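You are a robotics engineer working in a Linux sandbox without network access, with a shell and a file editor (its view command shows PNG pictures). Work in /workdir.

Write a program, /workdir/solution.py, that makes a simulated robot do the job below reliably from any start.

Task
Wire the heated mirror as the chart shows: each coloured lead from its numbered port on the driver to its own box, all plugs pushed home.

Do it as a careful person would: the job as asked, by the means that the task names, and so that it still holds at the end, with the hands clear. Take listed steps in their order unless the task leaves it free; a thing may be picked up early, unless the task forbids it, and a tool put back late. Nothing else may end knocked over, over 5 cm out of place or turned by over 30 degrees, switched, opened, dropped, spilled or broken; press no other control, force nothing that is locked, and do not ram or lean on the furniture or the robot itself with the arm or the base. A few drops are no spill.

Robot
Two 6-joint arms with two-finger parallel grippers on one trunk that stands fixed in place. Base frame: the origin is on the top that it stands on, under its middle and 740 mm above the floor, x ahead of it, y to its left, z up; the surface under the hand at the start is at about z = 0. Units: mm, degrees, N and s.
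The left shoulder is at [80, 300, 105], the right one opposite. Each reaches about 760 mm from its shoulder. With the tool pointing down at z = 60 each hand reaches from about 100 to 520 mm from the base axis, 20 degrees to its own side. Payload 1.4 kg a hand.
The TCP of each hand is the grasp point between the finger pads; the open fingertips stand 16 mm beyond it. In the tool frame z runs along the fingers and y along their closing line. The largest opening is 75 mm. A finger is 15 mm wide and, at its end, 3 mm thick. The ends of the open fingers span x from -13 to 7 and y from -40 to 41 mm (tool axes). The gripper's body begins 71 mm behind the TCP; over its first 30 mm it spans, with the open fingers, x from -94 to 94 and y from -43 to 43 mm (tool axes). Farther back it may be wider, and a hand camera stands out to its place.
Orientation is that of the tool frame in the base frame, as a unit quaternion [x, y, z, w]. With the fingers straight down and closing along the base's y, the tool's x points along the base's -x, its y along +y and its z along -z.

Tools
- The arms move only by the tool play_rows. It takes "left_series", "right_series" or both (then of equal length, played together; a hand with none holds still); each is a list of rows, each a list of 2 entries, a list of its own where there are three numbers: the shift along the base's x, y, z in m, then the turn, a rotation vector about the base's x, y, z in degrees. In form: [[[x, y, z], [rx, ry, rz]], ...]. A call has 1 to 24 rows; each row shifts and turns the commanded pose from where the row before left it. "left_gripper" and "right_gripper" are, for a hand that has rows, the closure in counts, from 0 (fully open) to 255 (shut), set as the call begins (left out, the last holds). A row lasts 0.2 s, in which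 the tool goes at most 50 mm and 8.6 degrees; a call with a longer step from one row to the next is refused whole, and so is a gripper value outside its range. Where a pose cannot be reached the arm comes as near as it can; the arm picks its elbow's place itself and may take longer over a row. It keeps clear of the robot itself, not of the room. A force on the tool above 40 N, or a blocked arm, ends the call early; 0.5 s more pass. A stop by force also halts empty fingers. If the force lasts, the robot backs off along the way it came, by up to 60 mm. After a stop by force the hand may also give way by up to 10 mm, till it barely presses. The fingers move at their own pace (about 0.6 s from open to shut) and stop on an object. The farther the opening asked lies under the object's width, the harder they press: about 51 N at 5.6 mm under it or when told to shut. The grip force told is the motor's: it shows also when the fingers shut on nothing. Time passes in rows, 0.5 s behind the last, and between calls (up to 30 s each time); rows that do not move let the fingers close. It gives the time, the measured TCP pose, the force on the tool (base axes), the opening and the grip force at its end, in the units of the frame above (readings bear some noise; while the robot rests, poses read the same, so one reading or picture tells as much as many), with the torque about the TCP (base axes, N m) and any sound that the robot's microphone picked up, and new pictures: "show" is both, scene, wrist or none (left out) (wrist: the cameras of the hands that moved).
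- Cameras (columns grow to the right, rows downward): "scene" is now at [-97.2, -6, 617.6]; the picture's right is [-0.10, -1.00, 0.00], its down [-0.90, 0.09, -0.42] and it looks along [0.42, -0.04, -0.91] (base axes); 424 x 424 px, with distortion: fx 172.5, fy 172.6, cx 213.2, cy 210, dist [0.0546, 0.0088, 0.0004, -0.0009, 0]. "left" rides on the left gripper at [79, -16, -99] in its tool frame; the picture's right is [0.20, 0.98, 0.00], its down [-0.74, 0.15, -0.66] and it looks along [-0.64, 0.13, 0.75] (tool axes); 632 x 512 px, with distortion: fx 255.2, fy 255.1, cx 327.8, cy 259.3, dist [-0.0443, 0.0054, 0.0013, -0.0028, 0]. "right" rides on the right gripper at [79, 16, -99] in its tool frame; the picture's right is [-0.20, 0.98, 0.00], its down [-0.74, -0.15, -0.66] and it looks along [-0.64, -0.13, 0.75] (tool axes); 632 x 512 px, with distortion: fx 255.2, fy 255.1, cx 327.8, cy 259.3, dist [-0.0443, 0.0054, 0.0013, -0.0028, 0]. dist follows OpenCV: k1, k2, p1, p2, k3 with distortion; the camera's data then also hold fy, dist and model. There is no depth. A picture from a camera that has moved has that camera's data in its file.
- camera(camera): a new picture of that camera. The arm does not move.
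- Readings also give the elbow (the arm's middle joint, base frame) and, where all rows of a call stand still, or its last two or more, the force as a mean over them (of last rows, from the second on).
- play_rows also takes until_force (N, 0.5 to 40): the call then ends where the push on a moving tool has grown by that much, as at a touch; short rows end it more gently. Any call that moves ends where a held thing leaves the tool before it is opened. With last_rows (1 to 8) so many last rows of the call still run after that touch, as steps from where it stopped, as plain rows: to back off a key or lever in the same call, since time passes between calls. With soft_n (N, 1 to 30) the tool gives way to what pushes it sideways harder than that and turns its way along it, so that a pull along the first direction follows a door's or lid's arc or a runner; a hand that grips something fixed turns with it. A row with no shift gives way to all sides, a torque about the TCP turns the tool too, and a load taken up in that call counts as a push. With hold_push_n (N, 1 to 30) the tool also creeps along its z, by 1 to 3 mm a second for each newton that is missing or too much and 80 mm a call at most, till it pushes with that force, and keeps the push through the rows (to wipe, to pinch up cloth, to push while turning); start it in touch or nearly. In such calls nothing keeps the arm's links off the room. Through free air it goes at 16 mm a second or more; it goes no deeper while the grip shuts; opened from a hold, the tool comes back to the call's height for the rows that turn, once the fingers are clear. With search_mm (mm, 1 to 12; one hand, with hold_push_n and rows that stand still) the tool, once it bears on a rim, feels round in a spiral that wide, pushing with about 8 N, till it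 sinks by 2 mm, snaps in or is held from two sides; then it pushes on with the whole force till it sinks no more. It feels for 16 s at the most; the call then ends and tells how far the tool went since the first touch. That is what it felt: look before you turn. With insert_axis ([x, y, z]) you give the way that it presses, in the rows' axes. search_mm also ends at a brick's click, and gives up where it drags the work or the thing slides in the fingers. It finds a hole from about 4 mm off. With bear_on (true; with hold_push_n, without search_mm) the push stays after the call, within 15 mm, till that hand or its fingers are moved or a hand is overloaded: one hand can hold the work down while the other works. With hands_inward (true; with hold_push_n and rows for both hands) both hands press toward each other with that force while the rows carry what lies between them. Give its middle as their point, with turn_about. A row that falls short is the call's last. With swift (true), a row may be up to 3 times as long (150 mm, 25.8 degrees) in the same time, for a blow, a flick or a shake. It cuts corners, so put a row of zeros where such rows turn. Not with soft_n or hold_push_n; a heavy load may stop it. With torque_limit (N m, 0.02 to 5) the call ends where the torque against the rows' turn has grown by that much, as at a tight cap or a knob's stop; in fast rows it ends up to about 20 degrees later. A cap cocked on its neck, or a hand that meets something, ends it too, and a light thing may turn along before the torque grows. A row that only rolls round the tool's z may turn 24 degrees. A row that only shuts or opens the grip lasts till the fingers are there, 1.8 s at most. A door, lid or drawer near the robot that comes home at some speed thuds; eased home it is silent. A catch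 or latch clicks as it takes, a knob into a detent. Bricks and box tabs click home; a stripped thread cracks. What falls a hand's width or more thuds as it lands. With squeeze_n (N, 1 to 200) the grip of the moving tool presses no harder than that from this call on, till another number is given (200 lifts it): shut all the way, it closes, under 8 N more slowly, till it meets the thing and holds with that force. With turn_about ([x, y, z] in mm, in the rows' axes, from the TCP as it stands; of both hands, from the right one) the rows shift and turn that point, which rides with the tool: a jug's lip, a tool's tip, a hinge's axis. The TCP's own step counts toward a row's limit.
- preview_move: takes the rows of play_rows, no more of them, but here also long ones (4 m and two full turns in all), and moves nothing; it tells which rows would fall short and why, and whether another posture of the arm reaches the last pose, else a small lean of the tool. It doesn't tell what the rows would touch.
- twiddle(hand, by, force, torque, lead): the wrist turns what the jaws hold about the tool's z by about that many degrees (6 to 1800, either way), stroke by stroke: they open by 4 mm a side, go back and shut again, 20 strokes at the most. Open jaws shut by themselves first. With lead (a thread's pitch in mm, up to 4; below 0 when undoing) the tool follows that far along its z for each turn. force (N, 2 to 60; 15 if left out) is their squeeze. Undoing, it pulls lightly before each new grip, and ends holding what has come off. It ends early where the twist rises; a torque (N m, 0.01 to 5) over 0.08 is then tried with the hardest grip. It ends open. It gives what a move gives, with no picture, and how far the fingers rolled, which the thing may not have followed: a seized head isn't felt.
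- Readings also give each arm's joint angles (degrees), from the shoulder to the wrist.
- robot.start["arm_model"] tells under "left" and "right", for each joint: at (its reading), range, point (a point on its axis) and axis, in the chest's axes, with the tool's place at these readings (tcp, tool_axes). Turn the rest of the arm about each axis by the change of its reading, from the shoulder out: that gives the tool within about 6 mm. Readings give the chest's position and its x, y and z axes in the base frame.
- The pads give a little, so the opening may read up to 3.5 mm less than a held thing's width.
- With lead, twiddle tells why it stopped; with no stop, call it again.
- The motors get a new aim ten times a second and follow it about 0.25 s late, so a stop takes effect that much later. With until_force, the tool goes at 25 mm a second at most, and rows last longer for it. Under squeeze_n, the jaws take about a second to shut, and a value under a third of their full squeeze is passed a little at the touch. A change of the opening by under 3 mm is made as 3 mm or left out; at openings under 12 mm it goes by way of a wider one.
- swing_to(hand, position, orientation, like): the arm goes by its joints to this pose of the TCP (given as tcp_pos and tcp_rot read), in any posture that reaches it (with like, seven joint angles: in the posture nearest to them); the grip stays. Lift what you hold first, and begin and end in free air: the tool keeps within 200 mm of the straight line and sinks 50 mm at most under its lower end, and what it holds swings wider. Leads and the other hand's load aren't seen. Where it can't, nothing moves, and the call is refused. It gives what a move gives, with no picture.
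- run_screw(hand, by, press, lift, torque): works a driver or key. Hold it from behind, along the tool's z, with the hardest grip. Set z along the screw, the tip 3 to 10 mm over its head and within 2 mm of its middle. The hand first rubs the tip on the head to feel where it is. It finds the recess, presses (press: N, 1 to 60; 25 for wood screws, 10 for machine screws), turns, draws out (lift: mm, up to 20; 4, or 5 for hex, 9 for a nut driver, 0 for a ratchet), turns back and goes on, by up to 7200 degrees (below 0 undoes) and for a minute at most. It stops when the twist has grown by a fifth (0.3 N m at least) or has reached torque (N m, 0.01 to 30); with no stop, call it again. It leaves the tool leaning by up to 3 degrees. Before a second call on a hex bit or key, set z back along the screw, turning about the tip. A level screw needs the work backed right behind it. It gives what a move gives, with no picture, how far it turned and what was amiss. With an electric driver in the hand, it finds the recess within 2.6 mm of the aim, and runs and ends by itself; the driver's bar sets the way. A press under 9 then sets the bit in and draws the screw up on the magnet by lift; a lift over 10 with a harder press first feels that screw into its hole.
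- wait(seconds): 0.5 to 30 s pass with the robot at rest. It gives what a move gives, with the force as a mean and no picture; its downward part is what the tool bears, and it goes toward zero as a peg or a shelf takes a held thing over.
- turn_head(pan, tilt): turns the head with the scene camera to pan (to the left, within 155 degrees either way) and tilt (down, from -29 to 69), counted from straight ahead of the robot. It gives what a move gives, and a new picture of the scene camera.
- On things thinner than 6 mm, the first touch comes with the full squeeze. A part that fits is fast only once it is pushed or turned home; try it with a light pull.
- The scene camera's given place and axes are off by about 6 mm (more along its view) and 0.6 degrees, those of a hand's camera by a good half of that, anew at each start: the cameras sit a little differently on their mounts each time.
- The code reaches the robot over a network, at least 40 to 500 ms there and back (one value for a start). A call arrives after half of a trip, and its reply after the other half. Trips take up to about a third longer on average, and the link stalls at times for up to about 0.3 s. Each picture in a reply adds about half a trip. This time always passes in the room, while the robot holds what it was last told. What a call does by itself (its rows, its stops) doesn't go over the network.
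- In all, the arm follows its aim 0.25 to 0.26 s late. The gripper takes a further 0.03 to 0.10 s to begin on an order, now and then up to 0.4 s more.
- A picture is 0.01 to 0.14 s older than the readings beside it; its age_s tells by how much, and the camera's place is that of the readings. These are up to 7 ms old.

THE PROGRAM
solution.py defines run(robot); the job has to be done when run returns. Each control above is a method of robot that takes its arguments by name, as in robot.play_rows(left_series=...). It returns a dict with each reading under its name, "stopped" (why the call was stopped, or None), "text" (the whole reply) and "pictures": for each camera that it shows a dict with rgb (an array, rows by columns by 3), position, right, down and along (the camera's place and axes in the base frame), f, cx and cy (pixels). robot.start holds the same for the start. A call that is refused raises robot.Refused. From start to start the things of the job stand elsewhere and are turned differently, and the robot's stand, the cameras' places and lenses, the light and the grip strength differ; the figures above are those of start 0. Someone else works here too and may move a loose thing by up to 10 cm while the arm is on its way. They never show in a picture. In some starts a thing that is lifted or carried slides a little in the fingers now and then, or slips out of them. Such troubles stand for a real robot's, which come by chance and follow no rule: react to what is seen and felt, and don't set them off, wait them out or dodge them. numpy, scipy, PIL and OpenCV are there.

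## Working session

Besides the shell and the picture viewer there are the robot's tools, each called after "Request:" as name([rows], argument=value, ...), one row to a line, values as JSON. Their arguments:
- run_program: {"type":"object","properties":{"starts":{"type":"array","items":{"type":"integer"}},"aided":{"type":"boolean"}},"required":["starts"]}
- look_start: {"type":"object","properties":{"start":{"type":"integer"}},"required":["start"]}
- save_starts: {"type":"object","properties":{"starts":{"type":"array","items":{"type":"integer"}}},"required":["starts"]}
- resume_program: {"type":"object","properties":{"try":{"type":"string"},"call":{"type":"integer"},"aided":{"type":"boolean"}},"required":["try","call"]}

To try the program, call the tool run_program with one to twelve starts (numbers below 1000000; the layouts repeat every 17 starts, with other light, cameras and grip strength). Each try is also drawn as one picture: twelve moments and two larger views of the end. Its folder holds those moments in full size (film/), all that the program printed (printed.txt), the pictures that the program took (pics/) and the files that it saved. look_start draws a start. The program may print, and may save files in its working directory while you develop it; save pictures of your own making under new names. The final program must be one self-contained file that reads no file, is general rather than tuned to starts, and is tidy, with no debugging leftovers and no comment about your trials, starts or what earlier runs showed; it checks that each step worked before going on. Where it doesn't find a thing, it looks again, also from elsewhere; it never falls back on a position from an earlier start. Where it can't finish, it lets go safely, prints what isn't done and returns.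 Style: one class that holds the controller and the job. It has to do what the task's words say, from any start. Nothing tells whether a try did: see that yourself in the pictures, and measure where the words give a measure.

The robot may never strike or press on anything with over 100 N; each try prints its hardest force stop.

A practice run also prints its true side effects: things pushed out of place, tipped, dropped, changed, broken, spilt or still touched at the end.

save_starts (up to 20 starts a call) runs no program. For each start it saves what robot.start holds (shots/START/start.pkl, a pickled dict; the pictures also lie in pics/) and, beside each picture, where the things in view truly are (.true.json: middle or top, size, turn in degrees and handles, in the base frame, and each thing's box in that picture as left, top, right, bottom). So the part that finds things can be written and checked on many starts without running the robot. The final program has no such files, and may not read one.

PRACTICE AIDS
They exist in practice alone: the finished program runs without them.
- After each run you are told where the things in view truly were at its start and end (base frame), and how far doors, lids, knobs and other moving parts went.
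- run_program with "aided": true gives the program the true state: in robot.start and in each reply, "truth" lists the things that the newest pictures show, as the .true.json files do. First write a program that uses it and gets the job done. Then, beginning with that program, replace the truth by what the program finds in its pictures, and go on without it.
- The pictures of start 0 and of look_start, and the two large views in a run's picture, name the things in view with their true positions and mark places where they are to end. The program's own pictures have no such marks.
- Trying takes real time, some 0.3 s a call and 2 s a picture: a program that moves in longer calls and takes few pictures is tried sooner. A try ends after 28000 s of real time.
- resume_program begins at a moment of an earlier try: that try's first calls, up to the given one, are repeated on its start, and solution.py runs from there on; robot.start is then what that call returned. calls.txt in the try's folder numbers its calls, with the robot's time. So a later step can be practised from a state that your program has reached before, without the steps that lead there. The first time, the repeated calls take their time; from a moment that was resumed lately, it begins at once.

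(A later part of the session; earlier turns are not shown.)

```bash
cd /workdir; sed -n 1,420p part_b.py
```

```text
# ---------------------------------------------------------------- planning

def grip_on(forward, tilt):
    """The tool in the frame of a plug that it holds, with the pin pointing away from the camera or toward it."""
    return (shifted(-4.5, 0, 2.2 - BODY[2]) @ turned(z=0 if forward else 180) @ turned(y=180 - tilt)
            @ shifted(*-FINGERTIP))


GRIPS = [SimpleNamespace(hand=hand, forward=forward, pose=grip_on(forward, tilt), cost=cost) for hand in SIDES
         for forward, tilt, cost in ((True, 20, 0.0), (False, 0, 0.1), (False, -20, 0.25), (False, 15, 0.2),
                                     (True, 30, 0.5), (True, 5, 0.5), (False, -32, 0.7))]
# Points on the slightly opened fingers and on the gripper's body, in the tool's frame.
GRIPPER_POINTS = np.array([(x, side * y, z) for side in (1, -1) for back, front, y, z in (
    (-5, 3, 16, 16), (-17, 7, 19, 0), (-29, 8, 21, -13), (-40, 8, 28, -30)) for x in (back, front)]
    + [(side * x, y, z) for side in (1, -1) for y in (-43, -22, 0, 22, 43)
       for x, z in ((60, -71), (94, -71), (94, -86), (94, -101))])
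# Poses on the glass in which a plug may be laid, and the cells of the map of what lies there.
SPOTS = np.array([flat_pose(x, y, GLASS_Z + BODY[2], heading) for x in range(-110, 11, 15)
                  for y in range(-150, 151, 15) for heading in range(0, 360, 12)])
CELL = 3.0
CELLS = np.dstack(np.broadcast_arrays(*np.ogrid[-180:180:CELL, -240:240:CELL], GLASS_Z + 2))
# Where on the glass the free hand may hold the mirror down, and how it may stand there.
BRACE_POINTS = np.array([(x, y, GLASS_Z) for x in range(-110, 51, 40) for y in range(-160, 161, 40)])
BRACE_STANCES = np.array([turned(y=-lean) @ turned(z=roll) @ turned(y=180) @ shifted(*-FINGERTIP)
                          for lean in (-12, 0, 15, 30) for roll in (0, -45, 45, -90, 90)])
LEANS = (0, 10, -10, 20, -20, 30, -30, 42, -42)
PIN_ROOT = (BODY[0] + 6, 0, 0)
FIRM_PUSH = 30
HANDS_APART = 2
# Try after try at a socket: how far beside the hole's middle the pin aims, and the forces of the pushes.
TRIES = ((0, (14, 20, 26)), (0, (16, 22, 30)), (1.4, (16, 24, 33)), (-1.4, (16, 24, 33)), (0, (16, 28, 33)))
# The pin aims this far above the hole's middle, as it sinks a little under a push.
AIM_ABOVE = 1.3
# How far a plug is rocked, up and down, under a hard push.
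ROCKING = 4.5
# The part of its cord's bend by which a plug that was laid down turns back.
SPRING_BACK = 0.55
# What a grip costs more for each time it came to nothing, and how many such times it takes till the cord is used.
FUMBLE_COST, FUMBLES_ALLOWED = 0.7, 3


def seat_of(name):
    """The pose of a plug that is home in this socket, in the mirror's frame."""
    return socket_pose(name) @ shifted(-BODY[0] - 0.3)


def box_distance(points):
    outside = np.maximum(np.maximum(BOXES[:, 0] - points[..., None, :], points[..., None, :] - BOXES[:, 1]), 0)
    return norm(outside, axis=-1).min((-2, -1))


def cell_distance(taken, points):
    """How near each set of points comes to the taken cells of the map."""
    distance = CELL * np.minimum(cv2.distanceTransform((~taken).astype(np.uint8), cv2.DIST_L2, 5), 100)
    index = np.clip(np.round((points - CELLS[0, 0])[..., :2] / CELL).astype(int), 0, np.array(taken.shape) - 1)
    return distance[index[..., 0], index[..., 1]].min(-1)


def shortfall(value, wanted):
    return np.maximum(wanted - value, 0)


def holding_force(push, touch=1.0):
    """The force with which the free hand keeps the mirror from sliding under a push: down and against it."""
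    return (9 * touch + 0.55 * norm(push, axis=-1, keepdims=True)) * [0, 0, -1] - 0.42 * push


def winding_costs(joints, plugs, middle):
    """For each grip and each count of turns of its wrist, a cost at those plugs' poses that do not have that count.

    A plug that is moved at one count keeps within half a turn of the middle heading, so its cord gets no loop.
    """
    headings = middle + wrapped(heading_of(plugs[:, :3, 0].T) - middle)
    turns = joints[..., 0] + joints[..., 5] + [[0 if grip.forward else 180] for grip in GRIPS] - headings
    return 3.0 * (np.round(turns / 360)[:, None] != [[-1], [0], [1]])


def waiting_joints(push):
    """Where the hand waits with its plug, a little before the socket."""
    return joints_for(push.hand, shifted(*-25 * push.force / norm(push.force)) @ tool_pose(push.hand, push.joints))


def push_aims(push, shares, nods):
    """The aims of a hand that pushes with these shares of its force and nods round the pin's root.

    They lead the soft arm by just so much that the wrist stays as it is.
    """
    tools = tool_pose(push.hand, push.joints) @ shifted(*push.point) @ spun(1, nods) @ shifted(*-push.point)
    joints = loaded(push.hand, joints_for(push.hand, tools), push.point, np.outer(shares, push.force))
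    aims = tool_pose(push.hand, joints)
    aims[:, :3, 3] += np.outer(shares, 6 * push.force / norm(push.force))
    return list(aims)


def brace_aims(push, joints, shares, touches):
    """The aims of the other hand, which holds against that push from these joint angles."""
    force = holding_force(np.outer(shares, push.force), np.array(touches)[:, None])
    return list(tool_pose(OTHER[push.hand], loaded(OTHER[push.hand], joints, FINGERTIP, force)))


def rows_along(path):
    return [[((b[:3, 3] - a[:3, 3]) / 1000).tolist(), turn_of(b @ inv(a)).tolist()] for a, b in zip(path, path[1:])]


# ---------------------------------------------------------------- the job

OPEN, SHUT = 160, 255
TRAVEL_Z, CARRY_Z = 115.0, 84.0
CORD_LENGTH = 400.0
HELD_DOUBT = (3, 1, 3, 1, 5, 2)
# Blur makes a held plug look nearer and raises its nose, by this much.
SIGHT_OFFSETS = (1.8, 1.2)
HOME_WITHIN = 1.0
REST = [[0, 0, 0], [0, 0, 0]]
TIME_ALLOWED = 5000.0


class Setback(Exception):
    """A step that did not work out."""


def cheapest(choices):
    return min(choices, key=lambda choice: choice.cost)


class MirrorWirer:
    """The controller and the job."""

    def __init__(self, robot):
        self.robot = robot
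        self.state = robot.start
        self.sounds = ''
        # Learnt as the job goes: how far each arm's six joints are off their readings; the mirror's x, y, heading.
        self.estimate = np.zeros(15)
        self.covariance = np.diag([2, 2, 2, 3, 3, 3.5] * 2 + [15, 15, 3]) ** 2
        self.residual = {hand: np.eye(4) for hand in SIDES}
        self.tool_in_camera = {}
        self.held = None
        self.wiring = {}
        self.order = list(COLOURS)
        self.origins = {}
        self.carried = set()
        self.gone_for = {colour: [] for colour in COLOURS}
        self.last_seen = {}
        self.seated = {}
        self.snapped = set()
        self.hanging = {}
        self.endings = {}
        self.laid = []
        self.spent_braces = []
        self.failures = Counter()
        self.fumbles = Counter()
        self.tows = 0
        self.cords = {colour: np.zeros(CELLS.shape[:2], bool) for colour in COLOURS}

    # ---- readings and beliefs

    def call(self, name, **arguments):
        try:
            reply = getattr(self.robot, name)(**arguments)
        except self.robot.Refused as refusal:
            raise Setback(f'{name} was refused: {refusal}') from None
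        if 'time' in reply:
            self.state = reply
        self.sounds += str(reply.get('heard') or '')
        return reply

    @property
    def mirror(self):
        return flat_pose(*self.estimate[12:14], 0, self.estimate[14])

    def offsets(self, hand, estimate=None):
        return (self.estimate if estimate is None else estimate)[slice(0, 6) if hand == 'left' else slice(6, 12)]

    def read_pose(self, hand):
        return frame(Rotation.from_quat(self.state[hand + '_tcp_rot']).as_matrix(), self.state[hand + '_tcp_pos'])

    def read_joints(self, hand):
        return joints_for(hand, self.read_pose(hand))

    def gap(self, hand):
        return self.state[hand + '_finger_gap']

    def tool(self, hand):
        """Where the tool is believed to be."""
        return tool_pose(hand, self.read_joints(hand) + self.offsets(hand)) @ self.residual[hand]

    def joints(self, hand, poses):
        """The joint readings at which the tool is believed to be at these poses."""
        return joints_for(hand, poses @ inv(self.residual[hand])) - self.offsets(hand)

    def on_glass(self, point, margin=0.0):
        return (np.abs(moved(inv(self.mirror), (*point[:2], 0))[:2]) < np.add(GLASS_HALF, margin)).all()

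    # ---- moving

    def route(self, hand, goals, pace):
        """Readings that take the tool through these poses: straight where they lie near, else by the joints."""
        path = [self.read_pose(hand)]
        for goal in goals:
            start, end = joints_for(hand, path[-1]), self.joints(hand, goal)
            if room_in(end).min() < -5:
                raise Setback(f'the {hand} arm cannot reach its goal')
            trial = tool_pose(hand, np.linspace(start, end, 9))
            count = 1 + int(8 * max(max(norm(b[:3, 3] - a[:3, 3]) / pace, norm(turn_of(b @ inv(a))) / 7)
                                    for a, b in zip(trial, trial[1:])))
            poses = tool_pose(hand, np.linspace(start, end, count + 1))
            line = np.linspace(path[-1][:3, 3], poses[-1, :3, 3], count + 1)
            straight = slice(0 if norm((line[-1] - line[0])[:2]) < 80 else 2, 3)
            poses[:, straight, 3] = line[:, straight]
            path += list(poses[1:])
        return path

    def play(self, hand, rows, closure=None):
        options = {} if closure is None else {hand + '_gripper': closure}
        for first in range(0, len(rows), 24):
            if self.call('play_rows', **{hand + '_series': rows[first:first + 24]}, **options)['stopped']:
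                raise Setback(f'the {hand} hand was stopped: {self.state["stopped"]}')

    def go(self, hand, *goals, pace=30.0, closure=None):
        path = self.route(hand, goals, pace)
        self.play(hand, rows_along(path), closure)
        if norm((self.read_pose(hand) - path[-1])[:3, 3]) > 35:
            raise Setback(f'the {hand} hand did not arrive')

    def haul(self, hand, goals):
        """Goes through these poses in short stretches. If something holds the hand back, it returns the way it came."""
        path = self.route(hand, goals, 22.0)
        for first in range(0, len(path) - 1, 3):
            passed = path[:first + 4]
            self.play(hand, rows_along(passed[first:]))
            if norm((self.read_pose(hand) - passed[-1])[:3, 3]) > 20:
                self.play(hand, rows_along(passed[::-1]))
                return False
        return True

    def within_reach(self, paths):
        """Whether the robot can follow these paths, given by hand, without coming too near itself."""
        reply = self.call('preview_move', **{hand + '_series': rows_along(path) for hand, path in paths.items()})
        return 'fall short' not in reply['text']

    def sketch(self, hand, goals, count):
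        """So many readings along the route through these poses."""
        path = self.route(hand, goals, 30.0)
        return [path[index] for index in np.linspace(0, len(path) - 1, count).astype(int)]

    def eased(self, hand, pose, height=0.0):
        """The pose, leaning outward just as far as the arm needs to reach it.

        Given a height, it is also lifted to that and taken clear of the arm's base.
        """
        heading = heading_of(pose[:3, 3] - arm_base(hand))
        poses = turned(z=heading) @ spun(1, -np.arange(0, 61, 3)) @ turned(z=-heading) @ pose
        poses[:, :3, 3] = (*pose[:2, 3], max(pose[2, 3], height))
        if height:
            poses[:, :3, 3] += np.outer(1.5 * shortfall(body_clearance(hand, poses), 25), turned(z=heading)[:3, 0])
        return poses[np.argmax(np.minimum(room_in(self.joints(hand, poses))[:, :5].min(1), 3))]

    def arch(self, hand, goal, height=TRAVEL_Z):
        """Up, across and down again."""
        return self.eased(hand, self.tool(hand), height), self.eased(hand, goal, height), self.eased(hand, goal)

    def travel(self, hand, goal, **options):
        self.park(OTHER[hand])
        self.go(hand, *self.arch(hand, goal), **options)

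    def park(self, hand):
        goal = flat_pose(*arm_base(hand)[:2], 150, 75 * SIDES[hand]) @ shifted(250) @ turned(y=170)
        if norm(self.tool(hand)[:3, 3] - goal[:3, 3]) > 40:
            self.go(hand, *self.arch(hand, goal, CARRY_Z + 10), pace=40.0)

    def work_fingers(self, hand, closure):
        self.play(hand, [REST] * 3, closure)

    # ---- looking

    def picture(self, camera):
        return make_view(self.call('camera', camera=camera)['pictures'][camera])

    def look(self, hand, spreads=(13,)):
        """A picture from the hand, with the camera's pose.

        The mirror is sought within each of the spreads in turn; where it is seen, the beliefs are corrected.
        """
        view, camera = self.picture(hand), self.tool_in_camera[hand] @ inv(self.tool(hand))
        view.blinds = [solid for side in SIDES for solid in gripper_solids(camera @ self.tool(side), self.gap(side))]
        view.registered = False
        for spread in spreads:
            view.fit = fit_mirror(view, camera @ self.mirror, spread)
            surprise = norm((inv(view.fit.pose) - inv(camera @ self.mirror))[:3] @ self.tool_in_camera[hand][:, 3])
            least, fewest = 0.52 if surprise < 3 else 0.66, 50 if view.fit.share < 0.8 else 34
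            view.registered = view.fit.good > fewest + min(2 * surprise, 50) and view.fit.share > least
            if view.registered and view.fit.share > least + 0.08:
                break
        if view.registered:
            self.learn(hand, view.fit)
        view.camera = self.tool(hand) @ inv(self.tool_in_camera[hand])
        if view.registered:
            self.map_cords(view)
            view.blinds += box_solids(inv(view.camera) @ self.mirror)
        return view

    def look_at_mirror(self, hand):
        """A picture that ought to show the mirror. If it does not, the head looks whether that has been moved."""
        view, believed = self.look(hand, (13, 39)), (self.estimate.copy(), self.covariance.copy())
        if not view.registered and self.spot_mirror_in(self.head_view(0, 58)):
            view = self.look(hand, (39,))
            if not view.registered:
                self.estimate, self.covariance = believed
        return view

    def learn(self, hand, fit):
        """A Kalman step with the tool's pose as seen against the mirror."""
        seen, joints = inv(fit.pose) @ self.tool_in_camera[hand], self.read_joints(hand)

        def miss(estimate):
            mirror = flat_pose(*estimate[12:14], 0, estimate[14])
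            expected = inv(mirror) @ tool_pose(hand, joints + self.offsets(hand, estimate))
            return np.r_[seen[:3, 3] - expected[:3, 3], turn_of(seen @ inv(expected))]

        error = miss(self.estimate)
        slopes = np.array([error - miss(self.estimate + step / 10) for step in np.eye(15)]).T * 10
        lever = np.block([[np.eye(3), np.cross(np.eye(3), seen[:3, 3]).T], [np.zeros((3, 3)), np.degrees(np.eye(3))]])
        sight_noise = 2 * lever @ fit.covariance @ lever.T
        noise = sight_noise + np.diag([1.5, 1.5, 1.5, 0.4, 0.4, 0.4]) ** 2
        if error @ inv(slopes @ self.covariance @ slopes.T + noise) @ error > 30:
            self.covariance[12:, 12:] += np.diag([30, 30, 8]) ** 2
        weight = inv(slopes @ self.covariance @ slopes.T + noise)
        gain = self.covariance @ slopes.T @ weight
        self.estimate = self.estimate + gain @ error
        self.covariance += np.diag([0.02] * 12 + [0.2, 0.2, 0.05]) ** 2 - gain @ slopes @ self.covariance
        flaw = sight_noise @ weight @ error
        seen = frame((turned(*-flaw[3:]) @ seen)[:3, :3], seen[:3, 3] - flaw[:3])
        self.residual[hand] = inv(tool_pose(hand, joints + self.offsets(hand))) @ self.mirror @ seen

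    def map_cords(self, view):
        """Notes which cells of the glass in view have a lead on them."""
        cells, pose = CELLS.reshape(-1, 3), inv(view.camera) @ self.mirror
        points, eye = moved(pose, cells), inv(pose)[:3, 3]
        pixels = project(view, points)
        seen = ((pixels > 2) & (pixels < np.array(view.rgb.shape[1::-1]) - 3)).all(1) & (points[:, 2] > 30)
        seen &= (norm(points, axis=1) < 2 * eye[2]) & ~hidden(view.blinds, points, np.zeros(3))
        for colour in COLOURS:
            if not (self.held and self.held.colour == colour):
                self.cords[colour].reshape(-1)[seen] = sample(colour_mask(view, colour), pixels)[seen] > 0.4

    def overlook(self, point):
        """Looks down on a point of the table, with the hand that is out already if that is near enough."""
        on_glass = self.on_glass(point)
        point = 0.75 * point[:2] + 0.25 * self.mirror[:2, 3] if on_glass else point[:2]
        hand = min(SIDES, key=lambda hand: norm(point - arm_base(hand)[:2])
                   + 0.15 * norm(point - self.tool(hand)[:2, 3]))
        way = point - arm_base(hand)[:2]
        above = flat_pose(*arm_base(hand)[:2], 140, heading_of(way)) @ shifted(np.clip(norm(way), 190, 430))
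        self.travel(hand, above @ turned(y=180), closure=OPEN)
        return self.look_at_mirror(hand) if on_glass else self.look(hand)

    def head_view(self, pan, tilt):
        return make_view(self.call('turn_head', pan=pan, tilt=tilt)['pictures']['scene'])

    def spot_mirror_in(self, scene):
        place, score = spot_mirror(scene)
        if score > 0.3:
            self.estimate[12:] = place
            self.covariance[12:, 12:] += np.diag([15, 15, 3]) ** 2
        return score > 0.3

    def scene_views(self):
        """Pictures from the head, turned another way each time, with the arms out of the way."""
        for hand in SIDES:
            self.park(hand)
        for pan, tilt in ((0, 58), (20, 50), (-15, 50), (35, 62), (0, 40), (-35, 62), (10, 66), (30, 40)):
            yield self.head_view(pan, tilt)

    def find_mirror(self):
        """Spots the mirror from the head, then measures it, and where each camera sits, from the hands."""
        for scene in self.scene_views():
            if self.spot_mirror_in(scene) and all(self.calibrate(hand) for hand in SIDES):
                return scene
        raise Setback('the mirror was not found')

    def calibrate(self, hand):
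        for x, y in ((-20, 50), (-50, 90), (10, 20)):
            point = moved(self.mirror, (x, SIDES[hand] * y, 130))
            self.travel(hand, flat_pose(*point, heading_of(point - arm_base(hand))) @ turned(y=180), closure=0)
            if hand not in self.tool_in_camera:
                view = self.picture(hand)
                fit = fit_fingers(view, inv(view.pose) @ self.read_pose(hand), self.gap(hand))
                if fit.share < 0.75:
                    continue
                self.tool_in_camera[hand] = fit.pose
            if self.look(hand, (39,)).registered:
                return True
        return False

    def find_wiring(self):
        """Reads the chart till two pictures agree."""
        readings = []
        for scene in self.scene_views():
            reading = read_chart(scene)
            if reading and reading in readings:
                self.wiring = reading
                return
            readings.append(reading)
        raise Setback('the chart could not be read')

    # ---- finding plugs

    def grounds(self, view, pixel):
        """What may be under a plug at this pixel: a box, the glass, or a board or the wooden table."""
        high, low = (on_plane(view, view.camera, pixel, z + BODY[2])[0] for z in (BOX_TOP, GLASS_Z))
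        boxes = [(BOX_TOP, 1.0)] if box_distance(moved(inv(self.mirror), [high])) < BODY[2] + 1 else []
        if self.on_glass(low, 6):
            return boxes + [(GLASS_Z, 0.5)]
        ring = sample(view.rgb, project(view, moved(inv(view.camera), low + 22 * np.roll(ROUND, -1, 1))), 1.0)
        return boxes + [(BOARD_Z * np.mean(ring[:, 0] < 1.3 * ring[:, 2]), 1.5)]

    def depth_in(self, view, colour, name):
```

```bash
cd /workdir; sed -n 420,800p part_b.py
```

```text
    def depth_in(self, view, colour, name):
        """How far short of home a plug of this colour sits in a socket; None if the picture shows none there."""
        seat = inv(view.camera) @ self.mirror @ seat_of(name)
        fits = [fit_plug(view, colour, seat @ shifted(x) @ turned(x=roll), (3, 1, 1.5, 12, 5, 3))
                for x, roll in product((0, -6), (0, 20, -20))]
        fit = max(fits, key=lambda fit: fit.good)
        if fit.share < 0.5 or plug_likeness(view, colour, fit.pose, 1)[0] < -0.25:
            return None
        eye, nose = inv(seat)[:3, 3], moved(inv(seat) @ fit.pose, (BODY[0], 0, 0))
        nose += (eye - nose) * nose[2] / (nose[2] - eye[2])
        return BODY[0] - nose[0] if abs(nose[1]) < 3 else None

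    def loose_in(self, view, colour):
        """The poses of the plugs of a colour that lie about in a picture."""
        raised = [self.mirror @ seat_of(name) for name in self.wiring[colour] if name in self.seated]
        lying = [plug.pose for plug in find_plugs(view, colour, self.grounds)]
        return [pose for pose in lying if not any(in_line(view, pose, other) for other in raised)]

    def seek(self, colour):
        """Finds a loose plug: where it is expected, else where the head sees one, else anywhere round the mirror.

        What the hands have gone for again and again beside the mirror may only look like a plug, and comes last.
        """
        def places():
            if colour in self.last_seen:
                yield self.last_seen[colour]
            yield from spot_plugs(next(self.scene_views()), colour, self.mirror)[:4]
            for y, x in product((70, -70, 230, -230, 390, -390, 530, -530), (-90, 50)):
                yield moved(self.mirror, (x, y, 0))

        found = []
        for place in places():
            for pose in self.loose_in(self.overlook(place), colour):
                distance = norm(pose[:2, 3] - self.mirror[:2, 3])
                if norm(pose[:2, 3] - place[:2]) < 190 and distance < LEADS_WITHIN:
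                    doubtful = sum(norm(pose[:2, 3] - other) < 25 for other in self.gone_for[colour]) > 2
                    found.append(SimpleNamespace(pose=pose, doubtful=doubtful, cost=(doubtful, distance)))
            if found and not cheapest(found).doubtful:
                break
        if not found:
            raise Setback(f'no loose {colour} plug was found')
        return cheapest(found).pose

    def follow(self, view, colour, expected, within):
        """A loose plug's pose from a close picture; None if it is no longer near where it is expected."""
        poses = self.loose_in(view, colour)
        ground = self.grounds(view, project(view, moved(inv(view.camera), expected[:3, 3])))[-1]
        tracked = fit_lying(view, colour, expected, *ground)
        if tracked.share > 0.55 and tracked.likeness > 0.1:
            poses += [] if any(in_line(view, tracked.pose, pose) for pose in poses) else [tracked.pose]
        near = [pose for pose in poses if norm(pose[:2, 3] - expected[:2, 3]) < within]
        return min(near, key=lambda pose: norm(pose[:2, 3] - expected[:2, 3]), default=None)

    def hanging_in(self, name, lean=0):
        """The pose of the plug that was left part way in this socket, turned round its pin as a hand will hold it."""
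        return self.mirror @ seat_of(name) @ shifted(-self.hanging[name]) @ turned(x=lean)

    # ---- planning

    def box_clearance(self, tools):
        """How far the gripper keeps from the mirror's boxes at these poses."""
        points = points_of(inv(self.mirror) @ tools, GRIPPER_POINTS)
        low = points[..., 2].reshape(-1, len(GRIPPER_POINTS)).min(0) < BOX_TOP + 25
        return box_distance(points[..., low, :])

    def grip_cost(self, grip, plugs, play=0):
        """What it costs to have the grip on plugs lying like this, if they may yet turn by play degrees."""
        tools = plugs @ grip.pose
        room = room_in(self.joints(grip.hand, tools))
        clear, body = self.box_clearance(tools), body_clearance(grip.hand, tools)
        cost = (0.03 * shortfall(room[..., 5], 8 + play) + 0.1 * shortfall(room.min(-1), 8)
                + 0.1 * shortfall(clear, 6) + 0.04 * shortfall(body, 25) + grip.cost)
        return np.where((room.min(-1) > 2) & (clear > 2) & (body > 0), cost, np.inf)

    def solids(self, hand, joints):
        """The centres of the balls that the hand is believed to fill at these readings."""
        return points_of(tool_pose(hand, joints + self.offsets(hand)), SOLID_BALLS[:, :3] * (1, -SIDES[hand], 1))

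    def hands_apart(self, solids, push):
        """How far the free hand's solids keep from the hand that waits for this push or makes it."""
        own = self.solids(push.hand, np.array([waiting_joints(push), push.joints]))
        return ball_clearance(solids[..., None, :, :], own, SOLID_BALLS[:, 3]).min(-1)

    def braces(self, hand, name):
        """The poses in which a hand can hold the mirror against a push into this socket, and what they cost."""
        points, seat = moved(self.mirror, BRACE_POINTS), self.mirror @ seat_of(name)
        poses = spun(2, heading_of((points - arm_base(hand)).T))
        poses[:, :3, 3] = points
        poses = (poses[:, None] @ BRACE_STANCES).reshape(-1, 4, 4)
        joints, tips = self.joints(hand, poses), points_of(inv(self.mirror) @ poses, [FINGERTIP])
        aims = loaded(hand, joints, FINGERTIP, holding_force(FIRM_PUSH * seat[:3, 0]))
        clear = self.box_clearance(poses)
        body = body_clearance(hand, tool_pose(hand, np.array([joints, aims]))).min(0)
        lever = (seat_of(name)[:3, 3] - 0.75 * tips[:, 0]) @ seat_of(name)[:3, 1]
        cords = cell_distance(np.any(list(self.cords.values()), axis=0), tips)
        cost = (0.6 * (lever / 160) ** 2 + 1 + poses[:, 2, 2] + 0.05 * shortfall(cords, 15)
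                + 0.03 * shortfall(clear, 20) + 0.05 * shortfall(body, 25))
        for spent in self.spent_braces:
            cost += 3 * (norm((poses - spent)[:, :3, 3], axis=1) < 30) * (poses[:, :3, 0] @ spent[:3, 0] > 0.8)
        lane = norm(tips - moved(seat_of(name), [(x, 0, -20) for x in range(-80, 1, 20)]), axis=-1).min(1)
        usable = (room_in(joints).min(1) > 5) & (room_in(aims).min(1) > 2) & (clear > 10) & (body > 5) & (lane > 50)
        stages = np.array([self.joints(hand, shifted(z=CARRY_Z - 20) @ poses), joints, joints, aims])
        return SimpleNamespace(poses=poses[usable], cost=cost[usable], balls=arm_balls(hand, stages[:, usable]),
                               solids=self.solids(hand, stages[:2, usable]))

    def brace_costs(self, braces, push):
        """What each brace costs beside a hand that waits while it is set down, and then makes this push."""
        aims, waiting = loaded(push.hand, push.joints, push.point, push.force), waiting_joints(push)
        own = arm_balls(push.hand, np.array([waiting, waiting, push.joints, aims]))
        arms = ball_clearance(braces.balls, own[:, None], ARM_BALLS[:, 4]).min(0)
        hands = self.hands_apart(braces.solids, push).min(0)
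        cost = braces.cost + 0.02 * shortfall(arms, 45) + 0.1 * shortfall(arms, 15) + 0.03 * shortfall(hands, 30)
        return np.where(hands > HANDS_APART, cost, np.inf)

    def has_room(self, push, brace, margin):
        """Whether the robot lets the hands go to a push and a brace and load them, even if nearer by margin."""
        other, shares = OTHER[push.hand], (0, 0.25, 0.5, 0.75, 1)
        reaching = list(tool_pose(push.hand, np.linspace(self.read_joints(push.hand), waiting_joints(push), 6)))
        toward = (reaching[-1] - brace)[:2, 3]
        way = self.sketch(other, self.way_to(other, brace), 15)
        way = [shifted(*min(index / 4, 1) * margin * toward / norm(toward)) @ pose for index, pose in enumerate(way)]
        return self.within_reach({
            push.hand: reaching + reaching[-1:] * 14 + push_aims(push, shares, np.zeros(5)),
            other: way[:1] * 5 + way + brace_aims(push, joints_for(other, way[-1]), shares, np.ones(5))})

    def way_to(self, hand, brace):
        return (*self.arch(hand, shifted(z=50) @ brace, CARRY_Z + 10), brace)

    def way_is_free(self, push, brace):
        """Whether the free hand can come to this brace and leave it again without touching the other."""
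        hand = OTHER[push.hand]
        try:
            way = np.array(self.route(hand, self.way_to(hand, brace), 20.0))
        except Setback:
            return False
        return self.hands_apart(self.solids(hand, joints_for(hand, way)), push).min() > HANDS_APART

    def find_brace(self, braces, push, margin, count):
        """The first of so many best braces for which the robot has room beside this push; None if there is none."""
        costs = self.brace_costs(braces, push)
        best = [index for index in np.argsort(costs)[:count + 12] if costs[index] < costs.min() + 3]
        free = islice((brace for brace in braces.poses[best] if self.way_is_free(push, brace)), count)
        return next((brace for brace in free if self.has_room(push, brace, margin)), None)

    def planned_push(self, grip, name, lean, force=FIRM_PUSH):
        seat = self.mirror @ seat_of(name) @ turned(x=lean)
        return SimpleNamespace(hand=grip.hand, joints=self.joints(grip.hand, seat @ grip.pose),
                               point=moved(inv(grip.pose), PIN_ROOT), force=force * seat[:3, 0])

    def ending_cost(self, grip, name, lean, braces):
        """What it costs by the arms' model to push a plug into a socket with this grip, leaning round the pin."""
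        push = self.planned_push(grip, name, lean)
        tools = self.mirror @ seat_of(name) @ turned(x=lean) @ np.array([np.eye(4), shifted(-35)]) @ grip.pose
        joints, aims = self.joints(grip.hand, tools), loaded(grip.hand, push.joints, push.point, push.force)
        room = min(room_in(joints).min() - 4, room_in(aims).min())
        body = body_clearance(grip.hand, tool_pose(grip.hand, np.array([*joints, aims]))).min()
        if room < -4 or body < -20 or self.box_clearance(tools).min() < 3.5:
            return np.inf
        return (self.brace_costs(braces, push).min(initial=np.inf) + 0.02 * abs(lean) + 0.03 * shortfall(30, abs(lean))
                + 0.04 * shortfall(room, 10) + 0.04 * shortfall(body, 20) + grip.cost)

    def weigh_endings(self, name):
        """Notes for each grip the cost of pushing a plug into this socket and the best lean round the pin.

        The robot is asked about the promising ones, as it keeps its arms clear of itself in its own way.
        """
        known = self.endings.get(name)
        if known and norm(moved(inv(known.mirror) @ self.mirror, BRACE_POINTS) - BRACE_POINTS, axis=1).max() < 20:
            return
        for hand in SIDES:
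            self.park(hand)
        braces = {hand: self.braces(OTHER[hand], name) for hand in SIDES}
        modelled = np.array([[self.ending_cost(grip, name, lean, braces[grip.hand]) for lean in LEANS]
                             for grip in GRIPS])
        costs = modelled + 3
        for row, column in zip(*np.unravel_index(np.argsort(modelled, axis=None)[:24], costs.shape)):
            grip, cost = GRIPS[row], modelled[row, column]
            for force, extra in ((FIRM_PUSH, 0), (24, 1.2)):
                if cost + extra < min(costs[row].min(), costs.min() + 2):
                    push = self.planned_push(grip, name, LEANS[column], force)
                    if self.find_brace(braces[grip.hand], push, 12, 3) is not None:
                        costs[row, column] = cost + extra
        self.endings[name] = SimpleNamespace(mirror=self.mirror, costs=costs.min(1),
                                             leans=np.take(LEANS, costs.argmin(1)))

    def spot_costs(self, colour):
        """How ill each spot suits a plug of this lead: too near boxes, cords or plugs, or askew to its own cord."""
        body = points_of(SPOTS, [(x, 0, 0) for x in (-30, -15, 0, 12, 24)])
        others = np.any([self.cords[other] for other in COLOURS if other != colour], axis=0)
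        lanes = np.concatenate([moved(seat_of(name), [(x, 0, -14) for x in range(-45, 15, 15)])
                                for name in self.seated] + [np.full((1, 3), 1000.0)])
        apart = norm(body[:, :, None] - lanes, axis=3).min((1, 2))
        clear = np.minimum(box_distance(body), GLASS_HALF[0] + 8 + body[..., 0].min(1))
        cost = (0.08 * shortfall(cell_distance(others, body), 24) + 0.04 * shortfall(apart, 55)
                + 0.01 * shortfall(cell_distance(self.cords[colour], body), 16) + 0.03 * shortfall(clear, 40))
        inward = self.side(colour) * body[:, 2, 1]
        cost += 0.01 * shortfall(15, np.abs(self.bends(colour))) + 0.004 * shortfall(inward, -60)
        if colour not in self.seated.values():
            cost += 0.02 * shortfall(75, inward)
        for spot in self.laid:
            cost += 0.6 * ((norm((SPOTS - spot)[:, :2, 3], axis=1) < 60) & (SPOTS[:, :3, 0] @ spot[:3, 0] > 0.95))
        return np.where((clear > 18) & (apart > 22) & (np.abs(self.bends(colour)) < 110), cost, np.inf)

    def side(self, colour):
        """1 if a lead comes onto the mirror from the right, else -1."""
        return -np.sign(moved(inv(self.mirror), self.origins[colour][:3, 3])[1])

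    def bends(self, colour):
        """How far a plug at each spot is turned from its cord, which trails in between the boxes at one side."""
        return wrapped(heading_of(SPOTS[:, :, 0].T) - heading_of((SPOTS[:, :2, 3] - (0, -230 * self.side(colour))).T))

    def plan(self, colour, plug, name):
        """For each grip, the best next move of a loose plug: into its socket, or to a spot for another grip.

        Both plugs of a lead turn round the same way, by the near side, so the cord keeps its natural bight.
        """
        def winding(poses):
            joints = np.array([self.joints(grip.hand, poses @ grip.pose) for grip in GRIPS])
            return winding_costs(joints, poses, self.estimate[14] + 135 * self.side(colour))

        known, spots = self.endings[name], self.mirror @ SPOTS
        rests = spots @ spun(2, -SPRING_BACK * self.bends(colour))
        laying = winding(spots) + [[self.grip_cost(grip, spots)] for grip in GRIPS] + self.spot_costs(colour)
        taking = winding(rests) + [[self.grip_cost(grip, rests, 14)] for grip in GRIPS]
        here, home = np.moveaxis(winding(np.array([plug, self.mirror @ seat_of(name)])), -1, 0)
        endings = known.costs + [0.5 * self.failures[name, index] for index in range(len(GRIPS))]
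        to_go = ending = endings[:, None] + home
        for _ in range(3):
            onward = 0.9 + (taking + to_go[..., None]).min((0, 1))
            to_go = np.minimum(to_go, (laying + onward).min(-1))
        moves = []
        for index, (grip, lean, count) in enumerate(zip(GRIPS, known.leans, here.argmin(1))):
            costs = laying[index, count] + onward
            move = SimpleNamespace(index=index, hand=grip.hand, grip=grip.pose, lean=lean, spot=SPOTS[costs.argmin()],
                                   ends=ending[index, count] <= costs.min(),
                                   cost=self.grip_cost(grip, plug) + min(ending[index, count], costs.min()))
            if name in self.hanging:
                move.ends, move.cost = True, endings[index]
            move.cost += FUMBLE_COST * self.fumbles[index]
            moves.append(move)
        return moves

    # ---- handling plugs

    def take(self, colour, sightings, move):
        """Picks up a lying plug that the hand hovers over. False if it is no longer there."""
        hand, expected = move.hand, sightings[-1]
        self.go(hand, self.eased(hand, shifted(z=20) @ expected @ move.grip))
        view = self.look(hand, (0, 13) if self.on_glass(expected[:3, 3]) else ())
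        plug = self.follow(view, colour, expected, 12)
        if plug is None:
            return False
        self.grasp(colour, steadied(view, sightings + [plug]), move)
        self.slacken()
        return True

    def slacken(self):
        """Lifts what was taken beside the mirror toward it, as the cord may be taut."""
        hand, place = self.held.hand, self.held_plug()[:3, 3]
        if not self.on_glass(place, 15):
            inward = self.mirror[:2, 3] - place[:2]
            self.go(hand, self.eased(hand, shifted(*12 * inward / norm(inward)) @ self.tool(hand), 65), pace=15.0)

    def grasp(self, colour, plug, move, socket=None):
        """Steers the open fingers round a plug, which lies or hangs in a socket, and shuts them."""
        hand, on_glass = move.hand, self.on_glass(plug[:3, 3])
        for step in range(4):
            self.go(hand, plug @ move.grip, pace=8.0)
            on_mirror = inv(self.mirror) @ plug
            view = self.look(hand, (0, 13) if on_glass else ())
            plug = self.mirror @ on_mirror
            if not socket:
                fit = fit_plug(view, colour, inv(view.camera) @ plug, (3, 3, 0.1, 0.2, 0.2, 5))
                plug = unrolled(view.camera @ fit.pose) if fit.share > 0.6 else plug
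            miss = (inv(plug) @ self.tool(hand) - move.grip)[:3, 3]
            if (np.abs(miss) < (1.8, 3.0, 1.8)).all():
                break
            if step and miss[2] > 6:
                self.release(hand)
                raise Setback(f'something keeps the fingers from the {colour} plug')
        self.work_fingers(hand, SHUT)
        if self.gap(hand) < 22:
            self.hanging.pop(socket, None)
        if not 10.5 < self.gap(hand) < 22:
            self.release(hand)
            raise Setback(f'the fingers did not close on the {colour} plug')
        lay = inv(self.tool(hand)) @ plug
        pitch = np.degrees(np.arctan2(-lay[2, 0], lay[0, 0]))
        taken = shifted(lay[0, 3], 0, lay[2, 3]) @ turned(y=pitch) @ turned(x=180 if lay[0, 0] > 0 else 0)
        sight = inv(self.tool_in_camera[hand] @ taken)[:3, 3]
        self.held = SimpleNamespace(hand=hand, colour=colour, move=move, taken=taken, pose=taken, socket=socket,
                                    sight=-sight / norm(sight), sightings=[], felt=0.0,
                                    trust=0.2 if view.registered else 0.6, secure=self.gap(hand) < 13.8)

    def fit_held(self, view, near):
        """The held plug's pose against the one in which it was taken; None if the picture does not show it."""
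        held, camera = self.held, self.tool_in_camera[self.held.hand]
        fits = [fit_plug(view, held.colour, camera @ held.pose, HELD_DOUBT)]
        if fits[0].share < 0.55 and not near:
            fits += [fit_plug(view, held.colour, camera @ held.taken @ shifted(x, 0, z) @ turned(y=pitch), HELD_DOUBT)
                     for x, z, pitch in product((-6, 0, 6), (-4, 0, 4), (-20, 0, 20))]
        fit = max(fits, key=lambda fit: fit.good)
        return inv(camera @ held.taken) @ fit.pose if fit.share > 0.55 else None

    def note_slip(self, view):
        """Corrects where the plug sits in the fingers.

        A picture tells its direction well, but its distance and pitch less so. These count by how far it has slipped.
        """
        held = self.held
        near = box_distance(moved(inv(self.mirror) @ self.held_plug(), [PIN_ROOT])) < 12
        slip = self.fit_held(view, near)
        if slip is None:
            return
        along = held.sight @ slip[:3, 3]
        across = slip[:3, 3] - along * held.sight
        if not (near and held.sightings and norm(across - held.sightings[-1][:3]) < 2):
            held.sightings = [earlier for earlier in held.sightings if norm(earlier[:3] - across) < 0.8]
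            held.sightings.append(np.r_[across, np.add((along, turn_of(slip)[1]), SIGHT_OFFSETS)])
        along, pitch = np.median(held.sightings, axis=0)[3:]
        trust = held.trust + 0.15 * shortfall(1.5, norm(across))
        along *= min(trust + (along / 9) ** 2, 0.9)
        pitch *= min(trust + (pitch / 6) ** 2, 1.0)
        held.pose = held.taken @ shifted(*across + (along + held.felt) * held.sight) @ turned(y=pitch)
        tips = moved(inv(held.pose), FINGERTIP)
        held.secure = -12 < tips[0] < 2 and tips[2] < 0 and abs(pitch) < 12 and self.gap(held.hand) < 13.8

    def watch(self, spreads=None):
        """Looks at the mirror and the held plug. Tells whether the mirror was seen."""
        hand = self.held.hand
        if self.gap(hand) < 10.5:
            raise Setback(f'the {self.held.colour} plug slipped out')
        view = self.look(hand, spreads) if spreads else self.look_at_mirror(hand)
        self.note_slip(view)
        return view.registered

    def held_plug(self):
        return self.tool(self.held.hand) @ self.held.pose

    def holding(self, pose):
        """The tool's pose that puts the held plug at this pose in the mirror's frame."""
        return self.mirror @ pose @ inv(self.held.pose)

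    def slide(self, distance, pace):
        """Moves the held plug along its pin."""
        self.go(self.held.hand, self.held_plug() @ shifted(distance) @ inv(self.held.pose), pace=pace)

    def let_go(self, hand):
        held = self.held
        if held:
            self.last_seen[held.colour] = self.held_plug()[:3, 3]
            if held.socket:
                self.hanging[held.socket] = np.clip(PIN_LENGTH[held.colour] - self.tip_before(held.socket)[0], 1, 7)
        self.held = None
        self.work_fingers(hand, OPEN)

    def release(self, hand):
        """Opens the fingers and takes the hand away."""
        self.let_go(hand)
        self.park(OTHER[hand])
        tool = self.tool(hand)
        self.go(hand, self.eased(hand, tool @ shifted(z=-18)), self.eased(hand, tool @ shifted(z=-55), 60), pace=20.0)

    def carry(self, goal):
        """Carries the held plug to a pose over the mirror: low, between the boxes and from behind.

        So the cord trails on the glass and does not come to hang before the sockets.
        """
        hand, base = self.held.hand, arm_base(self.held.hand)
        self.carried.add(self.held.colour)
        self.park(OTHER[hand])
        first, last = self.eased(hand, self.tool(hand), CARRY_Z), self.eased(hand, self.holding(goal))
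        start = moved(inv(self.mirror), first[:3, 3])
        lane = -25 if self.held.colour in self.seated.values() else 5
        points = [start] + [(lane, np.copysign(y, start[1]), CARRY_Z) for y in (210, 110) if abs(start[1]) > y + 25]
        points = moved(self.mirror, points + [(*np.clip(moved(goal, (-50, 0, 0))[:2], (-60, -100), (0, 100)), CARRY_Z)])
        lengths = np.cumsum(norm(np.diff(points, axis=0), axis=1))
        joints, way = joints_for(hand, np.array([first, last])), [first]
        for point, share in zip(points[1:], np.minimum(1.3 * lengths / lengths[-1], 1)):
            pose = tool_pose(hand, (1 - share) * joints[0] + share * joints[1])
            pose = turned(z=heading_of(point - base) - heading_of(pose[:3, 3] - base)) @ pose
```

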